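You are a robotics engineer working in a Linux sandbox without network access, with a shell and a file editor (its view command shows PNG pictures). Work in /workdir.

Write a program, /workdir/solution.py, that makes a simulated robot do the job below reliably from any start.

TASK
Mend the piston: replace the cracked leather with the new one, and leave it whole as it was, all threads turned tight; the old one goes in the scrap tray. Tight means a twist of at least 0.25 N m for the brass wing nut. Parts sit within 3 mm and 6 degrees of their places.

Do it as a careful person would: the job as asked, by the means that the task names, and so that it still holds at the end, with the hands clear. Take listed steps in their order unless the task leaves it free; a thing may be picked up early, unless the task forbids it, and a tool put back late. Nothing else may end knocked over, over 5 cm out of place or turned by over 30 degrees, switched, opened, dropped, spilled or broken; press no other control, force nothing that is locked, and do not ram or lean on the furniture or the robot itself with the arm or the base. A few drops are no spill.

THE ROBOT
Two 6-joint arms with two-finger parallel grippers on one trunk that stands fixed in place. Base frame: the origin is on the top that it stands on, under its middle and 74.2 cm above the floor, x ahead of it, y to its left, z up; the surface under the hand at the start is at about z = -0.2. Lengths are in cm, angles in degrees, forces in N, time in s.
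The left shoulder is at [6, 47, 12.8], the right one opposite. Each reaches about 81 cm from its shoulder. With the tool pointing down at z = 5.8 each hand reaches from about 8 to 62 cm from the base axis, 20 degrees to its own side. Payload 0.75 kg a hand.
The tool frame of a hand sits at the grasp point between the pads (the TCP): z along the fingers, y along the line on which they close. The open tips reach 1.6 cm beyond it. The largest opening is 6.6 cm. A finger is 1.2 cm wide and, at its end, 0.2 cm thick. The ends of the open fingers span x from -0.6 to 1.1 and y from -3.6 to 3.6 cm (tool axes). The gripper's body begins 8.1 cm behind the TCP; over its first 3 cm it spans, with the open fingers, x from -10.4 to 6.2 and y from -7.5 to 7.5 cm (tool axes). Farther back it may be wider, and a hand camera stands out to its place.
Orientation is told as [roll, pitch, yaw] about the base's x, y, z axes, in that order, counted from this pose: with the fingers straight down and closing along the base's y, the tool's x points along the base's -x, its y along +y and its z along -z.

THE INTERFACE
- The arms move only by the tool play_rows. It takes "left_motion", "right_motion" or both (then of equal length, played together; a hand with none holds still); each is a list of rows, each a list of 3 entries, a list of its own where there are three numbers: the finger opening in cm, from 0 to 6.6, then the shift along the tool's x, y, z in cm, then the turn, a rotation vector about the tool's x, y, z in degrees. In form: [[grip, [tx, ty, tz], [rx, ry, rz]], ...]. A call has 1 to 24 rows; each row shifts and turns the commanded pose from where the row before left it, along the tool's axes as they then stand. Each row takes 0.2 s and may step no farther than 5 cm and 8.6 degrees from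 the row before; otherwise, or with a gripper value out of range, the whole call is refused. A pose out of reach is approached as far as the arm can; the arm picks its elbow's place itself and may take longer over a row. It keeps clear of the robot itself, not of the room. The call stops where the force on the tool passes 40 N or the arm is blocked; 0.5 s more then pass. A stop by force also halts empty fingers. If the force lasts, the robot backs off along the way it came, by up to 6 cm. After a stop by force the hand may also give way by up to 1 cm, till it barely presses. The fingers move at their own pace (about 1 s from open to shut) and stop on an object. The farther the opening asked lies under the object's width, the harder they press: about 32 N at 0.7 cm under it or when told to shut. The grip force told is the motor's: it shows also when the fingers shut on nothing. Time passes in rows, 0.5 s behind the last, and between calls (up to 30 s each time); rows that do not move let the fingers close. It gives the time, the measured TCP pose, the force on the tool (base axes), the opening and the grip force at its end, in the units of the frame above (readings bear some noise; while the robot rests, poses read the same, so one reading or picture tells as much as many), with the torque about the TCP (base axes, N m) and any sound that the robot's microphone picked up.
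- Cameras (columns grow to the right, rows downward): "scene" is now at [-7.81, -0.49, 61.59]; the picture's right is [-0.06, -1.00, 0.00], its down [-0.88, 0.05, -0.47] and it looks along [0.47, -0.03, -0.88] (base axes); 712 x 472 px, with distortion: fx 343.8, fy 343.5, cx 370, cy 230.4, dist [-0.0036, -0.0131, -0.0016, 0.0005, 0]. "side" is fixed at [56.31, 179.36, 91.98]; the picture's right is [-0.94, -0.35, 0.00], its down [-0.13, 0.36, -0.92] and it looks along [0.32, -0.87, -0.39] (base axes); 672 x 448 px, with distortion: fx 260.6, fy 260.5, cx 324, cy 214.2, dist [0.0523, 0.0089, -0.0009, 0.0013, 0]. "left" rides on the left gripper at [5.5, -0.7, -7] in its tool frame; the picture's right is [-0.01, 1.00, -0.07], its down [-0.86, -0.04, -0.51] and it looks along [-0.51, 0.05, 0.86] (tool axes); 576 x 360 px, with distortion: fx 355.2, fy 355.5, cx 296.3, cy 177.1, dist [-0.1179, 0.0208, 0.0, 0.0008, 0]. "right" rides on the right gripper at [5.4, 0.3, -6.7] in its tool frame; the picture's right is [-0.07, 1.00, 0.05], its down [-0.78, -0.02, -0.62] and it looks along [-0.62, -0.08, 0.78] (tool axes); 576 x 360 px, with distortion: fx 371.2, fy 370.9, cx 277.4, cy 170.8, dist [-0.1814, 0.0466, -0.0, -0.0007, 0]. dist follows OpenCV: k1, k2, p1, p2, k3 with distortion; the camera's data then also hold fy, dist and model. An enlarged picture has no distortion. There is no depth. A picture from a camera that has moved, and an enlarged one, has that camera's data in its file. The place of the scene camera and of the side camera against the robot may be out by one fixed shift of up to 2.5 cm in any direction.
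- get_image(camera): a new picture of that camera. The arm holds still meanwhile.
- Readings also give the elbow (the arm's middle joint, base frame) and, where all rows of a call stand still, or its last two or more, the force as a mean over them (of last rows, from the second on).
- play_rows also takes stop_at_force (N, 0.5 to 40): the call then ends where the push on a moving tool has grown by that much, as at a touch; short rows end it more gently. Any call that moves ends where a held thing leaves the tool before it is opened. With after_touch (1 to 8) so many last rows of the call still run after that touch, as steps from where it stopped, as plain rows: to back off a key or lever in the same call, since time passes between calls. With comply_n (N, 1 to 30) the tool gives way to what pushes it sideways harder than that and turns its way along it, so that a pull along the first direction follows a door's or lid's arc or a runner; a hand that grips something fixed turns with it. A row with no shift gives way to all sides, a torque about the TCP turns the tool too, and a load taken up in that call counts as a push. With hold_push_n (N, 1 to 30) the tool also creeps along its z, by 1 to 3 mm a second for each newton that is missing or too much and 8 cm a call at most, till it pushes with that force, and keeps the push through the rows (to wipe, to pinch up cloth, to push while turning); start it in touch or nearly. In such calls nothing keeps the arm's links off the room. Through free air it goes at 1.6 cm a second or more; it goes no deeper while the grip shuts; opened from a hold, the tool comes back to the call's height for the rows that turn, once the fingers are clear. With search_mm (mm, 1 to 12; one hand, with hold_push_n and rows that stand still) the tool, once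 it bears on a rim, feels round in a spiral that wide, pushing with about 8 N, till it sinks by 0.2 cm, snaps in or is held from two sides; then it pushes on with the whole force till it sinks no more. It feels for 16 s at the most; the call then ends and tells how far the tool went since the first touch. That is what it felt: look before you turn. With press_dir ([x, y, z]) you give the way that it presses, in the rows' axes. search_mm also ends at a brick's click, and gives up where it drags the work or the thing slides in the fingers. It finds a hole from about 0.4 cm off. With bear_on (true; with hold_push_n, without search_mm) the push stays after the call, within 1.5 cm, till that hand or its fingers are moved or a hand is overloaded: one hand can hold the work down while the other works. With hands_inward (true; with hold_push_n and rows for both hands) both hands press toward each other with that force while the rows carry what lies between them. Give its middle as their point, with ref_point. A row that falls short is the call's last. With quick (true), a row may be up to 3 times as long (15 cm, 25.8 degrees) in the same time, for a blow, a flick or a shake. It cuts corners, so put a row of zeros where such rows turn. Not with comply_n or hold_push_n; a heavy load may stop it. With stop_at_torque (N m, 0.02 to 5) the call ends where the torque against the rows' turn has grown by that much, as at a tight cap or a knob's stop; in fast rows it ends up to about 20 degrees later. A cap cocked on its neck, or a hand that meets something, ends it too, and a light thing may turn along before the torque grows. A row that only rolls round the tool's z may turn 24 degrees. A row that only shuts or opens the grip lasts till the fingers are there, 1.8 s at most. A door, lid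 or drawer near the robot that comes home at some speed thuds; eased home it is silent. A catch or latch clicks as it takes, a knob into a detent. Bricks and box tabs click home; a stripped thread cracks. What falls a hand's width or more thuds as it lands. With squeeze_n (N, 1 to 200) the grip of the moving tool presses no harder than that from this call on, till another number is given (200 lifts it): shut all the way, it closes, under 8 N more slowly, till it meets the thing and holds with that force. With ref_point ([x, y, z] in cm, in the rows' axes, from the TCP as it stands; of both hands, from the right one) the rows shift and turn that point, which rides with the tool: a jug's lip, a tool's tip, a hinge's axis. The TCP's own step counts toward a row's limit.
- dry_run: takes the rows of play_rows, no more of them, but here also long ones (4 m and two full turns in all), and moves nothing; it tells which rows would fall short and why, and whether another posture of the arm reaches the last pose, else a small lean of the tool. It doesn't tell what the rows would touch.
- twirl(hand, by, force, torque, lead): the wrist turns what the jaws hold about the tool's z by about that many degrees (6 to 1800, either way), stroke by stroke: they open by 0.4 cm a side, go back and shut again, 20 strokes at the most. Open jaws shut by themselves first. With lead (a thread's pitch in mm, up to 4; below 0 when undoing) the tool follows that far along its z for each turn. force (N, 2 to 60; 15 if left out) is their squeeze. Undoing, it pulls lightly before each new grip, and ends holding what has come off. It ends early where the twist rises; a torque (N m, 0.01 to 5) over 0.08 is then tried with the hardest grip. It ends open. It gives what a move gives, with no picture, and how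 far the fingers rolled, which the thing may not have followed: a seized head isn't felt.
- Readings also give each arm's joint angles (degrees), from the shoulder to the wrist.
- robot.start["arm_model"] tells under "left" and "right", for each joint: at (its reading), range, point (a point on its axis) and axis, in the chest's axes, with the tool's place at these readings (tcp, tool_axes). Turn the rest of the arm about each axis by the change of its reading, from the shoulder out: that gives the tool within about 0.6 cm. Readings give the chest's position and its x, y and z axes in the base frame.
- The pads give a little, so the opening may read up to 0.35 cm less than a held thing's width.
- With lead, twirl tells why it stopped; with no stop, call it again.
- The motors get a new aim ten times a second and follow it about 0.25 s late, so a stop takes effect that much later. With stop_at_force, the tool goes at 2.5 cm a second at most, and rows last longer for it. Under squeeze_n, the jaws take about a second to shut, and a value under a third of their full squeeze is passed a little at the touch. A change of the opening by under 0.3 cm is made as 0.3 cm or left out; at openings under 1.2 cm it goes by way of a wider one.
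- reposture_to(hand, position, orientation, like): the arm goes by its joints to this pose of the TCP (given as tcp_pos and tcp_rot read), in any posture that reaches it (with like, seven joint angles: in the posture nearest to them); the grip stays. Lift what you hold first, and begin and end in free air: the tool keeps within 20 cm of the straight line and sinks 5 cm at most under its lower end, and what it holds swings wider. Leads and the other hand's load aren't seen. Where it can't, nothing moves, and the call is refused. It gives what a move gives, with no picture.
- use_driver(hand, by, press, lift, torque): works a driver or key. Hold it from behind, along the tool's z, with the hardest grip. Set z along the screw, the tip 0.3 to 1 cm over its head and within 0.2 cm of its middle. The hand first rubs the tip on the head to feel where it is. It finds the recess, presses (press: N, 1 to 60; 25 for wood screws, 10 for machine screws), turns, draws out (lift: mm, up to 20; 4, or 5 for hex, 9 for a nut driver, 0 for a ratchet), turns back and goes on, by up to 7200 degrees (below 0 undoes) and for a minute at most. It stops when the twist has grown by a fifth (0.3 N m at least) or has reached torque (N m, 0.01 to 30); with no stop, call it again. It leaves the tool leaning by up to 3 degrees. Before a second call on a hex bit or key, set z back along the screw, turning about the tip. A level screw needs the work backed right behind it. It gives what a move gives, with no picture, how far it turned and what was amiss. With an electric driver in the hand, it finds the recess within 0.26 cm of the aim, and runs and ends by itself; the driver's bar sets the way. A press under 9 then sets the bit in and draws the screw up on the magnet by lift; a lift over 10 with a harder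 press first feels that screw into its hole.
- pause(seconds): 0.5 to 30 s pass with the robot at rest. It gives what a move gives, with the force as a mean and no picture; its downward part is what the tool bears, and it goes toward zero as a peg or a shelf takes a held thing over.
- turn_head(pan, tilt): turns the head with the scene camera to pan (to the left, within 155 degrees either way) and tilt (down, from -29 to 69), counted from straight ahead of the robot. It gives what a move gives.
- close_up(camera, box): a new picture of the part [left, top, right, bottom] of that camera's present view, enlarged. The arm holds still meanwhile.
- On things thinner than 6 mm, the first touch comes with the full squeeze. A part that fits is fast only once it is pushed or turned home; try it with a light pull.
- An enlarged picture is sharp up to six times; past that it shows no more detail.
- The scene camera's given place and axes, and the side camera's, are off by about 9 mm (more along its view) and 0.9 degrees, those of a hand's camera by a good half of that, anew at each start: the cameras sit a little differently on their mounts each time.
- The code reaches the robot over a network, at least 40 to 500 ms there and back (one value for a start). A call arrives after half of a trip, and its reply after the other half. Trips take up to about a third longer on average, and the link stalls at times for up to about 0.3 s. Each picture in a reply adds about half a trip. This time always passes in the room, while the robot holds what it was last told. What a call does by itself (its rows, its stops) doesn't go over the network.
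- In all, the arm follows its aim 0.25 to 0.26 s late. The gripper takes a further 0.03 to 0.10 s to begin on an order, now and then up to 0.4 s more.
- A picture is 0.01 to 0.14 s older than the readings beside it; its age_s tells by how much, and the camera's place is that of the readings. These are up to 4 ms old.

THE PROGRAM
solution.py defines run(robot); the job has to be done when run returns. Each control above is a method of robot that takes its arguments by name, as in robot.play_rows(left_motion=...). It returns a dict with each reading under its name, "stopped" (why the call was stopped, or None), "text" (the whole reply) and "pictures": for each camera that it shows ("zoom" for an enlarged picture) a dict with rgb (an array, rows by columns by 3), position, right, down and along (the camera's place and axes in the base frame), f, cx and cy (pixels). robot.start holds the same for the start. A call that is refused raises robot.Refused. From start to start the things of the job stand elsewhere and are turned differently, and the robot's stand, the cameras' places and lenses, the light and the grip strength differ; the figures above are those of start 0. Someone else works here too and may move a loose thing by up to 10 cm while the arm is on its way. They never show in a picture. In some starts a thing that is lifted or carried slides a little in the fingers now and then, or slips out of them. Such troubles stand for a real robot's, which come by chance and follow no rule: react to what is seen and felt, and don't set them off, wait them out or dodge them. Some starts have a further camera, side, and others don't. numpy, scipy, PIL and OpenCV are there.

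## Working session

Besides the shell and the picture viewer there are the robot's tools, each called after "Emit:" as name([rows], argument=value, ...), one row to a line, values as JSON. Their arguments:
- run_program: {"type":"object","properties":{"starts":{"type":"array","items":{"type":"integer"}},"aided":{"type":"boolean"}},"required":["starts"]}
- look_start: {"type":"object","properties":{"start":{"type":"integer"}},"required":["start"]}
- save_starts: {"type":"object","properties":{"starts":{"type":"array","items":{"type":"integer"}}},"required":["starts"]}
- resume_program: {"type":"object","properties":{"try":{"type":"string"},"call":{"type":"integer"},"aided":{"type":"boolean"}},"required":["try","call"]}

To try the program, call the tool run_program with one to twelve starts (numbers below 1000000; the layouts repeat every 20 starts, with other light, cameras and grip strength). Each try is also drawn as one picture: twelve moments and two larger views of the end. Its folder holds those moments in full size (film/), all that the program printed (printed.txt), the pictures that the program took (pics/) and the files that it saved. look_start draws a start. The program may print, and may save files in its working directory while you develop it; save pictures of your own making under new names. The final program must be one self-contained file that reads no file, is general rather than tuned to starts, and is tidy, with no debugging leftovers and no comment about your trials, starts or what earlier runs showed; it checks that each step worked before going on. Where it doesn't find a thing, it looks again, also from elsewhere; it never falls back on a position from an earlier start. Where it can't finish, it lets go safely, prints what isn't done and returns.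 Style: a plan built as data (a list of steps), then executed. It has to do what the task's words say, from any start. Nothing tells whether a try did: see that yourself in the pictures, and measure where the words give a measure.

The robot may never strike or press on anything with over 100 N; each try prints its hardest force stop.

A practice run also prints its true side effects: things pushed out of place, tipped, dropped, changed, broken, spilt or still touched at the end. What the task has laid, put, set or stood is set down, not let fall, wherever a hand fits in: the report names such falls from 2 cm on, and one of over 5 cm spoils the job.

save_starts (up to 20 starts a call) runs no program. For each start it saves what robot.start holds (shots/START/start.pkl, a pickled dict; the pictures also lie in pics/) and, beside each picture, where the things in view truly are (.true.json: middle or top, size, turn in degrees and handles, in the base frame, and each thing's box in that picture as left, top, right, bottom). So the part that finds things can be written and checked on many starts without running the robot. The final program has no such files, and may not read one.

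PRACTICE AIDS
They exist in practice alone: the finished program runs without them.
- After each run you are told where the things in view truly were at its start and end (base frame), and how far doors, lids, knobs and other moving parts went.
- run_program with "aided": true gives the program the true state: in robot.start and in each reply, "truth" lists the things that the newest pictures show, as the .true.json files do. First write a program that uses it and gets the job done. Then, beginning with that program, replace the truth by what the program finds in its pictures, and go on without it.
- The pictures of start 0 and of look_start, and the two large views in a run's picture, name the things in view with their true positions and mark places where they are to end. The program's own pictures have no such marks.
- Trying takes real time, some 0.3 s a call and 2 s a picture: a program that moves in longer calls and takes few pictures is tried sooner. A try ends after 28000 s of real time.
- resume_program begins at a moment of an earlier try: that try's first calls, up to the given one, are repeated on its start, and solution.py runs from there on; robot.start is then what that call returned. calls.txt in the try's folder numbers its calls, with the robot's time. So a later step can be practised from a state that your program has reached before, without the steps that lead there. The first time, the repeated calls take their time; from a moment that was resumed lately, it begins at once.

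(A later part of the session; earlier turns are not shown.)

```bash
cd /workdir && cat src/a_geometry.py src/d_arm.py src/e_bench.py
```

```text
"""Mends a pump's piston: takes the wing nut and the stacked parts off the rod, puts the cracked
leather in the scrap tray, stacks the new leather and the parts again, and tightens the nut.

Things are found by fitting the edges of their shapes to the pictures. The arms are soft, so each
fine move is aimed by the camera of the hand that makes it. PLAN, at the end, lists the steps.
"""

from contextlib import suppress
from dataclasses import dataclass
from functools import cache
from itertools import product
from operator import itemgetter

import cv2
import numpy as np
from scipy import ndimage
from scipy.optimize import least_squares
from scipy.spatial.transform import Rotation

# ---------------------------------------------------------------- poses
# Lengths are in cm, angles in degrees; a pose is a 4 x 4 matrix.

UP = np.array([0.0, 0.0, 1.0])
TOOL_DOWN = np.diag([-1.0, 1.0, -1.0])
norm = np.linalg.norm
first = itemgetter(0)


def unit(v):
    return v / np.maximum(norm(v, axis=-1, keepdims=True), 1e-12)


def rot(vector):
    return cv2.Rodrigues(np.radians(np.asarray(vector, float)))[0]


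def rot_y(angle):
    return rot([0, angle, 0])


def rot_z(angle):
    return rot([0, 0, angle])


def rotvec(matrix):
    return Rotation.from_matrix(matrix).as_rotvec(degrees=True)


def pose(position=(0, 0, 0), axes=np.eye(3)):
    result = np.eye(4)
    result[:3, :3], result[:3, 3] = axes, position
    return result


def inverse(frame):
    return np.linalg.inv(frame)


def apply(frame, points):
    return np.asarray(points, float) @ frame[:3, :3].T + frame[:3, 3]


def scaled(frame, size):
    return frame @ np.diag([size, size, size, 1.0])


def rigid(frame):
    """The pose without its stretch."""
    return pose(frame[:3, 3], Rotation.from_matrix(unit(frame[:3, :3].T).T).as_matrix())


def on_axis(frame):
    """The pose reduced to its height and its turn about z."""
    return pose(frame[2, 3] * UP, rot_z(bearing(frame[:3, 0])))


def shifted(frame, shift):
    return pose(frame[:3, 3] + shift, frame[:3, :3])


def twisted(frame, twist):
    """The pose moved by a shift and a rotation vector along its own axes,
    and stretched along them by the three shares that may follow."""
    return frame @ pose(twist[:3], rot(twist[3:6]) * (1 + np.r_[twist[6:], 0, 0, 0][:3]))


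def twist_between(start, end):
    step = inverse(start) @ end
    return np.r_[step[:3, 3], rotvec(step[:3, :3])]


def wrap(angle, period=360.0):
    return (angle + period / 2) % period - period / 2


def bearing(vector):
    return np.degrees(np.arctan2(vector[1], vector[0]))


def heading(angle):
    angle = np.radians(angle)
    return np.stack([np.cos(angle), np.sin(angle), np.zeros_like(angle)], -1)


def angle_between(a, b):
    return np.degrees(np.arccos(np.clip(unit(a) @ unit(b), -1, 1)))


def swing(a, b):
    """The least rotation that takes direction a to direction b."""
    return rot(unit(np.cross(a, b)) * angle_between(a, b))


# ---------------------------------------------------------------- solids
# A solid gives points on the edges that a camera may see, with their
# directions, and tells which points it hides from a camera.

class Lathe:
    """A solid of revolution, given by its closed outline of (radius, height)."""

    def __init__(self, *outline, spacing=0.2):
        self.outline = np.array(outline, float)
        self.steps = np.roll(self.outline, -1, 0) - self.outline
        points, tangents = [], []
        for radius, height in self.outline:
            if radius > 0:
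                count = max(20, int(2 * np.pi * round(radius, 1) / spacing))
                angles = np.arange(count) * 360 / count
                points.append(radius * heading(angles) + height * UP)
                tangents.append(heading(angles + 90))
        self.rims = np.vstack(points), np.vstack(tangents)
        self.flanks = np.array([
            [*(corner + step * share), step[0] / step[1]]
            for corner, step in zip(self.outline, self.steps) if abs(step[1]) > 0.25
            for share in np.linspace(0.2, 0.8, max(2, int(abs(round(step[1], 1)) / spacing)))])

    def edges(self, eye):
        radius, height, slope = self.flanks.T
        cosine = (radius + slope * (eye[2] - height)) / max(norm(eye[:2]), 1e-6)
        seen = abs(cosine) < 0.98
        points, tangents = [self.rims[0]], [self.rims[1]]
        for side in (1, -1):
            out = heading(bearing(eye) + side * np.degrees(np.arccos(cosine[seen])))
            points.append(out * radius[seen, None] + height[seen, None] * UP)
            tangents.append(unit(out * slope[seen, None] + UP))
        return np.vstack(points), np.vstack(tangents)

    def hides(self, points, eye):
        ray = unit(eye - points)
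        climb = np.where(abs(ray[:, 2:]) < 1e-5, 1e-5, ray[:, 2:])
        start = (self.outline[:, 1] - points[:, 2:]) / climb
        rate = self.steps[:, 1] / climb
        pp = (points[:, :2] ** 2).sum(1)[:, None]
        pr = (points[:, :2] * ray[:, :2]).sum(1)[:, None]
        rr = (ray[:, :2] ** 2).sum(1)[:, None]
        radius, growth = self.outline[:, 0], self.steps[:, 0]
        a = rr * rate ** 2 - growth ** 2 + 1e-12
        b = pr * rate + rr * start * rate - radius * growth
        square = b * b - a * (pp + 2 * pr * start + rr * start ** 2 - radius ** 2)
        hidden = np.zeros(len(points), bool)
        for sign in (1, -1):
            share = (-b + sign * np.sqrt(np.maximum(square, 0))) / a
            hidden |= ((square > 0) & (share > 0) & (share < 1)
                       & (start + share * rate > 0.04)).any(1)
        return hidden


class Prism:
    """A convex solid between two polygons with matching corners."""

    def __init__(self, front, back, spacing=0.35):
        front, back = np.array(front, float), np.array(back, float)
        after = np.roll(np.arange(len(front)), -1)
        points, tangents = [], []
        for a, b in zip(np.vstack([front, back, front]),
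                        np.vstack([front[after], back[after], back])):
            count = max(1, int(round(norm(b - a), 1) / spacing))
            points.append(a + np.outer((np.arange(count) + 1) / (count + 1), b - a))
            tangents.append(np.tile(unit(b - a), (count, 1)))
        self.rims = np.vstack(points), np.vstack(tangents)
        self.corners = np.vstack([front, back])
        anchors = np.vstack([front, front[:1], back[:1]])
        normals = unit(np.vstack([np.cross(front[after] - front, back - front)] + [
            np.cross(face[1] - face[0], face[2] - face[0]) for face in (front, back)]))
        outward = np.sign(((anchors - self.corners.mean(0)) * normals).sum(1))
        self.normals = normals * outward[:, None]
        self.offsets = (anchors * self.normals).sum(1)

    def edges(self, eye):
        return self.rims

    def distance(self, points):
        """No more than the distance of the nearest of the points; below zero inside."""
        return (points @ self.normals.T - self.offsets).max(1).min()

    def hides(self, points, eye):
        towards = unit(eye - points) @ self.normals.T + 1e-9
        reach = (self.offsets - 0.005 - points @ self.normals.T) / towards
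        enter = np.where(towards < 0, reach, 0).max(1)
        return np.where(towards > 0, reach, np.inf).min(1) > np.maximum(enter, 0)


def block(x, y, z):
    """A box, given by its three ranges."""
    floor = [(x[0], y[0]), (x[1], y[0]), (x[1], y[1]), (x[0], y[1])]
    return Prism(*([(*corner, height) for corner in floor] for height in z))


@cache
def drum(radius, bottom, top, slant=0):
    """A many-sided prism round a cylinder, whose top may be shifted along x."""
    corners = 1.02 * radius * heading(np.arange(0, 360, 22.5))
    return Prism(corners + [0, 0, bottom], corners + [slant, 0, top], spacing=9)


def visible_edges(bodies, screens=()):
    """The edge points of bodies, each (solids, pose in the camera), that neither they
    nor the screens hide: points and directions in each body's frame, and its index."""
    everything = [(solids, inverse(frame)) for solids, frame in (*bodies, *screens)]
    found = [(*solid.edges(everything[index][1][:3, 3]), index)
             for index, (solids, _) in enumerate(bodies) for solid in solids]
    points = np.vstack([f[0] for f in found])
    tangents = np.vstack([f[1] for f in found])
    owner = np.concatenate([np.full(len(f[0]), f[2]) for f in found])
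    in_camera = np.vstack([apply(bodies[f[2]][1], f[0]) for f in found])
    seen = np.flatnonzero(in_camera[:, 2] > 0.7 * norm(in_camera[:, :2], axis=1) + 0.5)
    for solids, back in everything:
        for solid in solids:
            seen = seen[~solid.hides(apply(back, in_camera[seen]), back[:3, 3])]
    return points[seen], tangents[seen], owner[seen]


# ---------------------------------------------------------------- arms

class Trouble(Exception):
    """A step did not work."""


class Halted(Trouble):
    """The robot stopped a move."""


class NoRoom(Trouble):
    def __init__(self, part):
        super().__init__(f"no hand can get at the {part.name}")


def tool_axes(azimuth, lean=0.0):
    """Fingers down, their tips leaning toward the azimuth; the camera looks that way too."""
    return rot_z(azimuth) @ rot_y(-lean) @ TOOL_DOWN


def eased(count):
    """Shares of the way for a move of count full rows that starts and ends gently."""
    steps = np.r_[0.5, np.ones(max(0, int(np.ceil(count)) - 1)), 0.5, 0.15, 0.04]
    return np.cumsum(steps) / steps.sum()


class Arm:
    """An arm with its hand and camera. Its poses are where the tool truly is: the readings
    are corrected by joint offsets, and the commands lead each joint by its friction."""
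    STRETCH = np.array([0.005, 0.013, 0.008, 0, 0.006, 0])  # how much farther a joint turns than it reads
    # A joint's lead, by term: constant, reach, direction, direction times reach.
    LEAD = np.array([[0, 0, 0.15, 0], [0, -1.25, 0.5, 0.65], [-0.4, 0, 0.45, 0],
                     [0, 0, 0.15, 0], [0, 0, 0.2, 0], [0, 0, 0.3, 0]])
    LEAD_DOUBT = (0.04, 0.15, 0.12, 0.05, 0.06, 0.05)
    SCATTER = np.array([0.1, 0.17, 0.26, 0.12, 0.2, 0.16])  # of where a joint comes to rest

    def __init__(self, robot, name):
        self.robot, self.name = robot, name
        start, model = robot.start, robot.start["arm_model"][name]
        chest = pose(start["chest position"], np.array(start["chest axes"]).T)
        chain = apply(chest, [*np.array(model["point"])[[1, 3, 5]], model["tcp"]])
        self.shoulder, self.lengths = chain[0], norm(np.diff(chain, axis=0), axis=1)
        self.middle = np.array([-70 * np.sign(self.shoulder[1]), 40, 60, 0, 80, 0])
        self.offsets = np.zeros(6)
        self.lead = self.LEAD.copy()
        self.lead_doubt = np.array([np.eye(4) * doubt ** 2 for doubt in self.LEAD_DOUBT])
        self.camera = None  # its pose on the tool
        self.aim = None     # the commanded pose; after a stop it is known only roughly
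        self.halted = False
        self.opening = OPEN
        self.note(start)

    # Kinematics: waist, shoulder, elbow, forearm roll, wrist pitch, tool spin.

    def forward(self, joints):
        upper = rot_z(joints[0]) @ rot_y(joints[1])
        fore = upper @ rot_y(joints[2])
        hand = fore @ rot_z(joints[3]) @ rot_y(joints[4]) @ rot_z(joints[5])
        return pose(self.shoulder + self.lengths @ [upper[:, 2], fore[:, 2], hand[:, 2]], hand)

    def backward(self, frame):
        upper, fore, hand = self.lengths
        wrist = frame[:3, 3] - hand * frame[:3, 2] - self.shoulder
        bend = np.arccos(np.clip((wrist @ wrist - upper ** 2 - fore ** 2) / (2 * upper * fore), -1, 1))
        lift = angle_between(wrist, UP) - bearing([upper + fore * np.cos(bend), fore * np.sin(bend)])
        rest = (rot_z(bearing(wrist)) @ rot_y(lift + np.degrees(bend))).T @ frame[:3, :3]
        return np.array([bearing(wrist), lift, np.degrees(bend), bearing(rest[:, 2]),
                         angle_between(rest[:, 2], UP), bearing([-rest[2, 0], rest[2, 1]])])

    def tool_at(self, joints, offsets=None):
        offsets = self.offsets if offsets is None else offsets
        return self.forward(joints + offsets + self.STRETCH * (joints - self.middle))

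    def extent(self, joints, points):
        """Where the forearm and these points on the tool are at the joint readings."""
        upper = rot_z(joints[0]) @ rot_y(joints[1])
        elbow = pose(self.shoulder + self.lengths[0] * upper[:, 2], upper @ rot_y(joints[2]))
        return np.vstack([apply(elbow, FOREARM), apply(self.tool_at(joints), points)])

    def joints_for(self, frame):
        return self.middle + (self.backward(frame) - self.offsets - self.middle) / (1 + self.STRETCH)

    def reaches(self, frame, least_bend=16):
        waist, lift, bend, roll, pitch, spin = self.joints_for(frame)
        return (abs(waist - self.middle[0]) < 90 and -35 < lift < 80 and least_bend < bend < 150
                and abs(roll) < 80 and 15 < pitch < 122 and abs(spin) < 170)

    # Readings.

    def note(self, reply):
        def reading(name):
            return np.array(reply[f"{self.name}_{name}"], float)

        axes = Rotation.from_euler("xyz", reading("tcp_rot"), degrees=True).as_matrix() @ TOOL_DOWN
        self.joints = self.backward(pose(reading("tcp_pos"), axes))
        self.width, self.torque = float(reading("width")), reading("torque")[2]

    @property
    def tool(self):
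        return self.tool_at(self.joints)

    def look(self):
        """A picture from the hand's camera, with its place and with the fingers masked."""
        view = View(self.robot.get_image(camera=self.name)["pictures"][self.name])
        if self.camera is None:
            self.camera = self.find_mount(view)
        view.frame = self.tool @ self.camera
        view.cover(finger_bodies(FINGERS, self.tool, self.width))
        return view

    def find_mount(self, view):
        """The camera's place on the tool, from where it sees the fingers."""
        told = inverse(view.told) @ self.forward(self.joints)
        search, matches = EdgeSearch(view), []
        for depth in np.arange(-2.6, 2.61, 0.1):
            tool = shifted(told, depth * UP)
            score, turn = search.best(finger_bodies(FINGER_ENDS, tool, self.width), 60)
            seen = apply(turn, tool[:3, 3])
            matches.append((score, seen * tool[2, 3] / seen[2] - told[:3, 3]))

        def arrange(twist):
            return [(finger_bodies(FINGER_ENDS, twisted(np.eye(4), twist) @ told, self.width), ())]

        _, shift = max(matches, key=first)
        twist, _ = fit_edges([view], arrange, [0.4, 0.4, 0.7, 0.4, 0.4, 0.4], np.r_[shift, 0, 0, 0],
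                             slacks=(5, 4, 3, 2, 2, 1.5, 1, 1, 0.8, 0.8))
        trace("mount", self.name, twist, view.support(*arrange(twist)[0])[0])  #dev
        return inverse(twisted(np.eye(4), twist) @ told)

    # Moves.

    def lead_terms(self, joints, direction):
        reach = self.lengths[:2] @ np.sin(np.radians([joints[1], joints[1] + joints[2]])) / 45
        return np.stack([np.ones(6), np.full(6, reach), direction, direction * reach], 1)

    def command(self, joints, direction):
        return self.forward(joints + (self.lead * self.lead_terms(joints, direction)).sum(1))

    def learn(self, wanted, direction):
        """Refines the lead of the joints that moved from how far they fell short (a Kalman step)."""
        terms = self.lead_terms(wanted, direction)
        for j in np.flatnonzero(direction):
            doubt = self.lead_doubt[j] + np.eye(4) * (0.05 * self.SCATTER[j]) ** 2
            gain = doubt @ terms[j] / (terms[j] @ doubt @ terms[j] + self.SCATTER[j] ** 2)
            self.lead[j] += gain * np.clip(wanted[j] - self.joints[j], -0.8, 0.8)
            self.lead_doubt[j] = doubt - np.outer(gain, terms[j] @ doubt)

    def reset_aim(self):
        """In free air: makes the commanded pose known again."""
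        self.aim, self.halted = self.command(self.joints, np.zeros(6)), False
        angles = Rotation.from_matrix(self.aim[:3, :3] @ TOOL_DOWN).as_euler("xyz", degrees=True)
        self.note(self.robot.reposture_to(hand=self.name, position=self.aim[:3, 3].tolist(),
                                          orientation=angles.tolist()))

    def row(self, twist):
        return [float(self.opening), list(map(float, twist[:3])), list(map(float, twist[3:]))]

    def rows_to(self, command, quick=False):
        whole, rows = twist_between(self.aim, command), []
        count = max(norm(whole[:3]) / 4.9, norm(whole[3:]) / (25 if quick else 8.5))
        for left in range(int(count) + 1, 0, -1):
            twist = (twist_between(self.aim, command) / left).round(2)  # as the robot rounds them
            self.aim = twisted(self.aim, twist)
            rows.append(self.row(twist))
        return rows

    def play(self, rows, **options):
        for begin in range(0, len(rows), 24):
            reply = self.robot.play_rows(**{f"{self.name}_motion": rows[begin:begin + 24]}, **options)
            self.note(reply)
            if reply["stopped"]:
                reached = self.forward(self.joints)
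                on_line = shifted(self.aim, (reached - self.aim)[2, 3] * UP)
                self.aim, self.halted = reached if "measured" in reply["stopped"] else on_line, True
                raise Halted(reply["stopped"])

    def follow(self, path, free=True, quick=False, **options):
        """Goes through the joint readings of path; free tells that it ends in free air."""
        last_stretch = path[-1] - [self.joints, *path][-5:][0]
        commands = [self.command(joints, np.clip((joints - before) / 0.02, -1, 1))
                    for before, joints in zip([self.joints, *path], path)]
        rows = [row for command in commands for row in self.rows_to(command, quick)]
        self.play(rows, quick=quick, **options)
        if free: trace("   free", self.name, self.halted, *self.joints, *last_stretch, *(self.backward(self.aim) - self.joints), *(path[-1] - self.joints), len(path), quick)  #dev
        if free and (self.halted or abs(path[-1] - self.joints).max() > 1.6):
            if not self.halted: trace("off path", path[-1] - self.joints)  #dev
            self.reset_aim()
        elif free:
            self.learn(path[-1], np.sign(last_stretch) * (abs(last_stretch) > 0.08))

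    def feel_to(self, goal, step=0.4, force=16):
        """Goes up or down to the goal unless something resists; tells how far it fell short."""
        way = np.sign((goal - self.tool)[2, 3])
        # The joints' friction reads as a higher force on a stretched arm.
        force = float(min(force / np.sin(np.radians(min(self.joints[2], 90))) ** 2, 36))
        for _ in range(3):
            before = self.tool
            try:
                self.follow(self.line(goal, step), free=False, stop_at_force=force)
                break
            except Halted as stop:
                gained, left = way * (self.tool - before)[2, 3], way * (goal - self.tool)[2, 3]
                if "asked" not in str(stop) or gained < 0.3 or left < 0.7:
                    break
        return way * (goal - self.tool)[2, 3]

    def rise(self, height):
        self.follow(self.line(shifted(self.tool, height * UP)))

    def line(self, goal, step=2.0):
        """The joint path that takes the tool straight to the goal."""
        start = self.tool
        whole = twist_between(start, goal)
        return [self.joints_for(twisted(start, share * whole))
                for share in eased(max(norm(whole[:3]) / step, norm(whole[3:]) / 7))]

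    @staticmethod
    def sweep(start, end):
        """The joint path from one posture to another."""
        rows = (abs(end - start) / [5, 5, 7, 7, 8, 8]).max()
        return [start + share * (end - start) for share in eased(rows)]

    def settle(self, goal, across=0.08, upright=0.12):
        """Corrects the last fraction of a move in free air. Each joint that moves adds
        its scatter, so only those move that are worth it."""
        def miss(joints):
            tool = self.tool_at(joints)
            return (np.r_[apply(tool, PAD) - apply(goal, PAD), twist_between(goal, tool)[3:]]
                    / [across, across, upright, 0.8, 0.8, 1.5])

        for _ in range(12):
            now = miss(self.joints)
            if max(norm(now[:2]), *abs(now[2:])) < 1:
                break
            slopes = np.array([miss(self.joints + nudge) - now for nudge in np.eye(6)]).T
            choices = []
            for chosen in np.array(list(product((0, 1), repeat=6)))[1:]:
                change = chosen * np.linalg.lstsq(slopes * chosen, -now, rcond=1e-6)[0]
                left, scatter = norm(now + slopes @ change), norm(slopes * chosen * self.SCATTER)
                choices.append((left ** 2 + scatter ** 2 / 4, change))
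            self.follow([self.joints + np.clip(min(choices, key=first)[1], -3, 3)])
        trace("   settle", _, miss(self.joints))  #dev

    def grip(self, opening, **options):
        """Takes the strain off the joints, then moves the fingers."""
        strain = twist_between(self.aim, self.command(self.joints, np.zeros(6)))
        rows = self.rows_to(twisted(self.aim, strain * (1 if opening > self.width else 0.6)))
        self.opening = min(opening, OPEN)
        self.play(rows + [self.row(np.zeros(6))], **options)


# ---------------------------------------------------------------- the bench

PIVOT = 13.0  # the piston's frame sits this high on the rod
FOOT_HULL = [block((-5.1, 5.1), (-3.5, 3.5), (-1, 1)), block((-3.5, 3.5), (-2.7, 2.7), (0, 4)),
             drum(2.5, 4, 7.5), drum(1, 7.5, ROD_TOP)]
ARM_BASE = [block((-11.5, 11.5), (-12, 12), (-1, 2.5)), drum(9, 0, 17)]
HEAD_POST = [drum(6.2, -1, 3.5), drum(3.8, 0, 8), drum(2.4, 6, 45, -12)]
LEAFLET = [Prism(*([(0, y, 0), (22, y, 0), (22, y, 30)] for y in (-24.5, 24.5)))]
TRAY_SIZE = np.array([12.8, 10.7, 2.8])
TRAY_FLOOR = 0.45


def tray_walls(length, width, height):
    x, y = length / 2, width / 2
    return ([block((side * (x - 0.5), side * x), (0.9 - y, y - 0.9), (0, height)) for side in BOTH_SIDES]
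            + [block((0.9 - x, x - 0.9), (side * (y - 0.5), side * y), (0, height)) for side in BOTH_SIDES])


class Bench:
    """What is known of the things on the table."""

    def __init__(self):
        self.size = 1.0
        self.piston = None  # its pose
        self.nut = None     # the nut's pose in the piston's frame, while it is on the rod
        self.stack = [part for part in PARTS if part is not NEW_LEATHER]
        self.lying = {}     # the poses of loose parts
        self.any_face = {NEW_LEATHER}  # the parts that may not lie upright
        self.standing = {"head post": (HEAD_POST, np.eye(4))}

    @property
    def table(self):
        return 0.0 if self.piston is None else self.piston[2, 3] - PIVOT * self.size

    @property
    def foot(self):
        return (self.piston @ self.level(0))[:3, 3]

    @property
    def nut_gap(self):
        return self.nut[2, 3] - self.level(NUT.seat)[2, 3]

    @property
    def tray_floor(self):
        return apply(self.standing["tray"][1], TRAY_FLOOR * UP)

    def ground(self, point):
        """The point under this one on the table, or on the tray's floor."""
        return np.r_[point[:2], self.table + TRAY_FLOOR * self.in_tray(point)]

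    def in_tray(self, point):
        return abs(apply(inverse(self.standing["tray"][1]), point)[:2]).max() < 4

    def level(self, height):
        """The pose, in the piston's frame, of the point at that nominal height on the rod."""
        return pose((height - PIVOT) * self.size * UP)

    def shape(self, part):
        return [(part.solids, scaled(np.eye(4), self.size))]

    def resting(self, part, tilt, spin):
        """The pose in which the part lies on that face, over the origin."""
        axes = rot([tilt, 0, 0]) @ rot_z(spin)
        points = self.size * part.points @ axes.T
        return pose(-np.r_[points[:, :2].mean(0), points[:, 2].min()], axes)

    def piston_shape(self, without=None):
        pieces = [(STAND, 0)] + [(part.solids, part.seat) for part in self.stack if part is not without]
        return [(solids, scaled(self.level(seat), self.size)) for solids, seat in pieces]

    def obstacles(self, ignore=None):
        """Convex hulls of everything that stands about, each as (solids, pose)."""
        found = [body for name, body in self.standing.items() if name != ignore]
        if self.piston is not None:
            hulls = [drum(part.radius, part.seat, part.seat + part.height)
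                     for part in self.stack if part is not ignore]
            found.append((FOOT_HULL + hulls, scaled(self.piston @ self.level(0), self.size)))
        return found + [self.hull(part, place) for part, place in self.lying.items() if part is not ignore]

    def hull(self, part, place):
        return [drum(part.radius, 0, part.height)], scaled(place, self.size)

    def over_rod(self, part):
        """Where the fingertips are while the part is on its seat, and while it is clear of the rod."""
        return [(self.piston @ self.level(height + part.grip.height))[:3, 3]
                for height in (part.seat, ROD_TOP + 1.2)]

    def over_place(self, part, point):
        """Where the fingertips are while the part stands at the point, and while it is lifted."""
        low = point + part.grip.height * self.size * UP
        return [low, low + 4 * UP]


def clearance(points, obstacles):
    return min(solid.distance(apply(inverse(frame), points))
               for solids, frame in obstacles for solid in solids)
```

```bash
cd /workdir && cat src/c_shapes.py src/f_hands.py
```

```text
# ---------------------------------------------------------------- shapes
# The piston's shapes are nominal; their common size factor is measured.

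BORE = 0.54
ROD_TOP = 15.6
BOTH_SIDES = (1, -1)


@dataclass(frozen=True)
class Section:
    """A place at which a part can be gripped."""
    radius: float
    height: float  # of the fingertips over the part's underside


@dataclass(frozen=True, eq=False)
class Part:
    """A part of the piston. Its frame sits in the middle of its underside, z up."""
    name: str
    solids: list
    seat: float        # height of its underside on the piston
    height: float
    widest: Section
    grip: Section
    other_faces: list  # (tilt, spin) with which it can lie, other than upright
    period: int = 0    # the turn after which it looks the same; 0 if it is plain round

    @property
    def radius(self):
        return self.widest.radius

    @property
    def points(self):
        return np.vstack([solid.rims[0] for solid in self.solids])

    @property
    def turns(self):
        """The turns about z that are worth trying in a search."""
        return range(0, self.period or 1, 12)


def ring(*outside):
    return [Lathe((BORE, 0), *outside, (BORE, outside[-1][1]))]


def wing(side):
    outline = [(0.8, 0), (2.3, 1.19), (2.54, 1.9), (2.09, 2.5), (1.42, 2.31), (0.8, 1.26)]
    return Prism(*([(side * x, y, z) for x, z in outline] for y in (-0.22, 0.22)), spacing=0.2)


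def port(angle):
    corners = 0.28 * heading(np.arange(0.0, 360, 45)) + 1.355 * heading(angle)
    return Prism(corners + 2.2 * UP, corners + 2.4 * UP)


def stand():
    """The bolted foot with its clamp, and the rod with its flange."""
    hexagon = heading(np.arange(30.0, 360, 60))
    solids = [block((-5.1, 5.1), (-3.5, 3.5), (0, 0.58)),
              Lathe((0, 3.94), (0.8, 3.94), (0.8, 6.78), (2.5, 6.78), (2.5, 7.5), (0.5, 7.5),
                    (0.5, ROD_TOP - 0.2), (0.4, ROD_TOP), (0, ROD_TOP))]
    for y in BOTH_SIDES:
        solids.append(block((-3.48, 3.48), (0.2 * y, 2.16 * y), (0.58, 3.94)))
        for x in BOTH_SIDES:
            solids.append(Prism(*(0.58 * hexagon + [4.28 * x, 2.645 * y, z]
                                  for z in (0.58, 0.95)), spacing=0.25))
            solids.append(Prism(*(0.66 * hexagon[:, [0, 2, 1]] + [2.24 * x, out * y, 2.32]
                                  for out in (2.16, 2.71)), spacing=0.25))
    return solids


STAND = stand()
CUP = ring((2.68, 0), (2.8, 1.6), (2.5, 1.6), (2.44, 0.42))
PORTS = [port(angle) for angle in np.arange(0.0, 360, 60)]
OLD_LEATHER, NEW_LEATHER = (
    Part(name, CUP, seat=7.5, height=1.6, widest=Section(2.8, 0.9), grip=Section(2.79, 0.55),
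         other_faces=[(20, 0), (86, 0), (180, 0)])
    for name in ("cracked leather", "new leather"))
FOLLOWER = Part("brass follower", ring((2.2, 0), (2.2, 0.86), (1.88, 0.86), (1.88, 2.4)) + PORTS,
                seat=7.9, height=2.4, widest=Section(2.2, 0.6), grip=Section(1.9, 1.65),
                other_faces=[(102, 0), (180, 0)], period=60)
VALVE = Part("red rubber valve", ring((2.13, 0), (2.13, 0.43), (1.09, 0.43), (1.09, 1.3)),
             seat=10.3, height=1.3, widest=Section(2.13, 0.5), grip=Section(1.09, 0.55),
             other_faces=[(20, 0), (90, 0), (180, 0)])
GUARD = Part("steel valve guard", ring((1.1, 0), (1.1, 0.51), (2.09, 0.51), (2.09, 1.4)),
             seat=11.6, height=1.4, widest=Section(2.09, 0.9), grip=Section(2.09, 0.55),
             other_faces=[(90, 0), (180, 0)])
SPACER = Part("white spacer", ring((1.14, 0), (1.14, 1.1)),
              seat=13.0, height=1.1, widest=Section(1.14, 0.4), grip=Section(1.14, 0.28),
              other_faces=[(90, 0)])
NUT = Part("brass wing nut", ring((1.05, 0), (0.89, 1.34)) + [wing(side) for side in BOTH_SIDES],
           seat=14.1, height=2.5, widest=Section(2.55, 1.9), grip=Section(0.97, 0.3),
           other_faces=[(85, 0), (124, 0)], period=180)
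LEATHERS = [OLD_LEATHER, NEW_LEATHER]
PARTS = [*LEATHERS, FOLLOWER, VALVE, GUARD, SPACER, NUT]


def finger(side, back):
    """A finger of a shut hand in the tool's frame, from its tip to z = back."""
    sections = []
    for z in (1.6, back):
        x0, x1, y0, y1 = [-0.15, 0.845, 0, 0.152] + (1.6 - z) * np.array([-0.352, 0.199, 0.096, 0.444])
        sections.append([(x0, side * y0, z), (x1, side * y0, z), (x1, side * y1, z), (x0, side * y1, z)])
    solid = Prism(*sections, spacing=0.08)
    solid.rims = tuple(rim[solid.rims[0][:, 2] > back + 0.01] for rim in solid.rims)
    return solid


OPEN = 6.6
PAD = np.array([0.35, 0, 1.6])
FINGER_ENDS = [[finger(side, -1.5)] for side in BOTH_SIDES]
FINGERS = [[finger(side, -6), block((0, 3.1), (0.4 * side, 2.8 * side), (-6, -3.2))]
           for side in BOTH_SIDES]


def finger_bodies(pair, tool, width):
    return [(solids, tool @ pose([0, side * width / 2, 0])) for solids, side in zip(pair, BOTH_SIDES)]


def lattice(xs, ys, zs):
    return np.array(list(product(xs, ys, zs)), float)


def grid(x, y, zs):
    """Points at most 1.5 cm apart over the ranges of x and y, at the heights zs."""
    return lattice(*(np.linspace(a, b, 2 + int(abs(b - a) / 1.5)) for a, b in (x, y)), zs)


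GRIPPER_BODY = np.vstack([grid((-3.5, 3), (-7.5, 7.5), (-8.1, -13)),
                          grid((-10.8, -5), (-2.3, 2.3), (-9, -12, -15)),
                          grid((4.5, 7), (-1.8, 1.8), (-6.3, -10)),
                          lattice(range(-4, 5, 2), range(-4, 5, 2), range(-25, -14, 2))])
FOREARM = lattice((-3, 3), (-3, 0, 3), range(10, 32, 2))  # from the elbow on


def hand_points(width):
    """Points on the outside of a hand, in the tool's frame."""
    sections = [((-0.2, 0.9), 0.2, 1.6), ((-0.7, 1.2), 0.9, 0), ((-1.3, 1.5), 1.6, -1.5),
                ((-2, 3.1), 2.8, -3.8), ((-3, 3.1), 2.8, -6)]
    one_finger = np.vstack([grid(x, (width / 2, width / 2 + thick), [z]) for x, thick, z in sections])
    return np.vstack([GRIPPER_BODY, one_finger, one_finger * [1, -1, 1]])


# ---------------------------------------------------------------- hands

# The ways that a hand may take, in order: how high it goes, and how far it draws in toward its shoulder.
DETOURS = [(0, 0), (8, 0), (12, 0), (17, 0), (21, 0), (24, 0), (21, 8), (27, 0), (27, 8), (35, 4)]


class Hands:
    """Moves the two arms about the bench, one at a time, and keeps track of what is held."""

    def __init__(self, robot, bench):
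        self.bench = bench
        self.arms = [Arm(robot, name) for name in ("left", "right")]
        self.held = self.section = None  # the part in the hand, and where it is gripped
        self.hold = None                 # its pose in the tool's frame
        bench.standing.update({arm.name: (ARM_BASE, pose(arm.shoulder * [1, 1, 0])) for arm in self.arms})

    def nearest_first(self, point):
        return sorted(self.arms, key=lambda arm: norm(arm.shoulder - point))

    def park(self):
        azimuth = self.arm.middle[0] * 0.7
        home = pose(self.arm.shoulder + 21 * heading(azimuth) + 13 * UP, tool_axes(azimuth, 5))
        if norm((home - self.arm.tool)[:3, 3]) > 3:
            self.travel(home)

    def use(self, arm):
        if arm is not self.arm:
            self.park()
            self.arm = arm
            arm.reset_aim()

    def outside(self):
        """Points on the hand and on what it holds, in the tool's frame."""
        points = hand_points(max(self.arm.width, self.arm.opening))
        if self.held is None:
            return points
        return np.vstack([points, apply(scaled(self.hold, self.bench.size), self.held.points[::3])])

    def travel(self, goal):
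        """Takes the tool to the goal, rising over whatever stands in the way."""
        arm, points, obstacles = self.arm, self.outside(), self.bench.obstacles()
        if not arm.reaches(goal, 6):
            raise Trouble("the place is out of reach")
        if arm.halted:
            arm.reset_aim()

        def room(path):
            between = [(a + b) / 2 for a, b in zip(path, path[1:])]
            swept = np.vstack([arm.extent(joints, points) for joints in [*path, *between]])
            over_table = swept[:, 2].min() - self.bench.table
            return np.array([clearance(swept, [each]) for each in obstacles] + [over_table])

        def raised(frame, height, inward):
            frame = shifted(frame, max(height - frame[2, 3], 0) * UP)
            home = unit((arm.shoulder - frame[:3, 3]) * [1, 1, 0])
            options = (shifted(frame, back * home) for back in range(inward, inward + 16))
            return [arm.joints_for(option) for option in options if arm.reaches(option)][:1]

        start, end, routes = arm.joints, arm.joints_for(goal), []
        enough = np.minimum(room([start]), room([end])).clip(max=2.7) - 0.2
        for height, inward in DETOURS:
            via = raised(arm.tool, height, inward) + raised(goal, height, inward) if height else []
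            stops = [start, *via, end]
            legs = [(a, b) for a, b in zip(stops, stops[1:]) if abs(a - b).max() > 0.01]
            path = [joints for leg in legs for joints in arm.sweep(*leg)]
            gaps = room([start, *path])
            overlap = (enough.clip(max=0) - gaps).max(initial=0)
            routes.append(((overlap, (enough - gaps).max()), path or [end]))
            if (gaps >= enough).all():
                break
        (overlap, _), path = min(routes, key=first)
        trace("  travel", goal[:3, 3], len(routes), *min(routes, key=first)[0], enough.min())  #dev
        if overlap > 0.3:
            raise Trouble("there is no free way for the hand")
        arm.follow(path)

    def look_at(self, point, back, height, lean=0, turn=0):
        """A picture of the point from the hand, which stands that far back from it and over it."""
        arm, obstacles = self.arm, self.bench.obstacles()
        azimuth = bearing(point - arm.shoulder) - turn * np.sign(arm.middle[0])
        for more in range(0, 41, 5):
            goal = pose(point - (back + more / 8) * heading(azimuth) + height * UP,
                        tool_axes(azimuth, lean + more))
            if arm.reaches(goal, 22) and clearance(apply(goal, self.outside()), obstacles) > 2.5:
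                self.travel(goal)
                return arm.look()
        return None

    def best_azimuth(self, arm, lean, part, low, high, azimuths=None):
        """How to turn the hand whose fingertips go from high down to low, at the part: (cost, azimuth)."""
        obstacles, points = self.bench.obstacles(part), hand_points(self.opening_for(part))
        straight, choices = bearing(low - arm.shoulder), [(np.inf, 0)]
        turns = range(-150, 151, 15) if azimuths is None else wrap(azimuths - straight)
        for turn in sorted(turns, key=abs):
            frames = [tips_at(tips, tool_axes(straight + turn, lean)) for tips in np.linspace(low, high, 7)]
            if arm.reaches(frames[0], 12) and arm.reaches(frames[-1], 12):
                path = [arm.joints_for(frame) for frame in frames]
                room = clearance(np.vstack([arm.extent(joints, points) for joints in path]), obstacles)
                stretch = max(26 - path[-1][2], 0)
                if room > -0.3:
                    choices.append((abs(turn) / 8 + 20 * max(1.2 - room, 0) ** 2 + stretch ** 2 / 3, turn))
            if min(choices)[0] <= abs(turn) / 8:
                break
        return min(choices)[0], straight + min(choices)[1]

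    def choose_grasp(self, part, station, *later, azimuths=None):
        """Turns to the arm that best suits this station and the later ones; gives its tool's axes here."""
        choices = [(np.inf, None, 0, 0)]
        for lean, arm in product(range(0, 43, 6), self.arms):
            cost = lean * (20 if part is NUT else 1) + 10 * (arm is not self.arm)
            if cost < min(choices, key=first)[0]:
                here, azimuth = self.best_azimuth(arm, lean, part, *station, azimuths)
                cost += here + sum(self.best_azimuth(arm, lean, part, *other)[0] for other in later)
                choices.append((cost, arm, lean, azimuth))
        cost, arm, lean, azimuth = min(choices, key=first)
        if arm is None:
            raise NoRoom(part)
        trace("  grasp", arm.name, lean, azimuth - bearing(station[0] - arm.shoulder), cost)  #dev
        self.use(arm)
        arm.opening = self.opening_for(part)
        return tool_axes(azimuth, lean)

    def opening_for(self, part):
        return min(2 * part.radius * self.bench.size + 2.5, OPEN)

    def reach_for(self, part, section, place, axes, deeper=0.0):
        """Lowers the open fingers round that section of the part, and grips it."""
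        arm, size = self.arm, self.bench.size
        goal = tips_at(apply(place, section.height * size * UP) - deeper * UP, axes)
        if arm.width / 2 - section.radius * size < 0.8:
            above = shifted(goal, (part.height - section.height + 0.5) * size * UP)
            arm.follow(arm.line(above))
            arm.settle(above, upright=0.3)
        arm.follow(arm.line(goal, 1.2))
        if (arm.tool - goal)[2, 3] > 0.7:
            raise Trouble(f"something keeps the fingers off the {part.name}")
        arm.settle(goal, across=0.12)
        self.close_on(part, section, place)

    def close_on(self, part, section, place):
        """Grips the part that is at that place, and checks its width."""
        on_rod = place[2, 3] > self.bench.table + 4
        if part is FOLLOWER and on_rod:  # a jolt can wedge it in the leather
            self.arm.grip(0, squeeze_n=3)
        squeeze = {NUT: 30, VALVE: 15}.get(part, 20)
        if part is VALVE and not on_rod:  # a firm grip would close its hole
            squeeze = 1.2 * section.radius
        self.arm.grip(0, squeeze_n=squeeze)
        trace("  gripped", part.name, self.arm.width / 2 / self.bench.size, apply(inverse(place) @ self.arm.tool, PAD), last(self.arm.name + "_grasp_force"))  #dev
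        self.held, self.section, self.hold = part, section, inverse(self.arm.tool) @ place
        self.hold[1, 3] = 0
        if not part.period:
            self.hold = self.hold @ pose(axes=rot_z(bearing(self.hold[1]) - 90))
        self.check_grip()

    @property
    def askew(self):
        """Whether the held part may lie any way between the fingers."""
        return self.section is self.held.widest

    def gripping(self, tolerance=0.45):
        if self.askew:
            return self.arm.width > 0.8
        excess = self.arm.width - 1.93 * self.section.radius * self.bench.size
        return -tolerance - 0.4 * self.section.radius * (self.held is VALVE) < excess < tolerance

    def check_grip(self):
        if not self.gripping():
            raise Trouble(f"the {self.held.name} is not in the fingers")

    def carrying(self, place, azimuth):
        """The tool's pose that puts the held part at the place, with the hand turned to the azimuth."""
        turn = azimuth + 90 - bearing(self.hold[1])
        return pose(place[:3, 3], swing(UP, place[:3, 2]) @ rot_z(turn)) @ inverse(self.hold)

    @property
    def lean(self):
        """How far the fingers lean while the held part is upright."""
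        return bearing(-self.hold[[2, 0], 2])

    def release(self, opening=OPEN):
        self.held = None
        self.arm.grip(opening)

    def state(self, tag, rod=None):  #dev
        a = self.arm; p = apply(inverse(rod) @ a.tool, PAD) + PIVOT * self.bench.size * UP if rod is not None else apply(a.tool, PAD) - self.bench.table * UP  #dev
        trace("   ", tag, p / self.bench.size, "w", a.width, "F", last(a.name + "_force"), "T", a.torque, "spin", round(a.joints[5]), "t", last("clock"))  #dev


def tips_at(point, axes):
    """The tool's pose that has the middle between the fingertips at the point."""
    return pose(point - axes @ PAD, axes)
```

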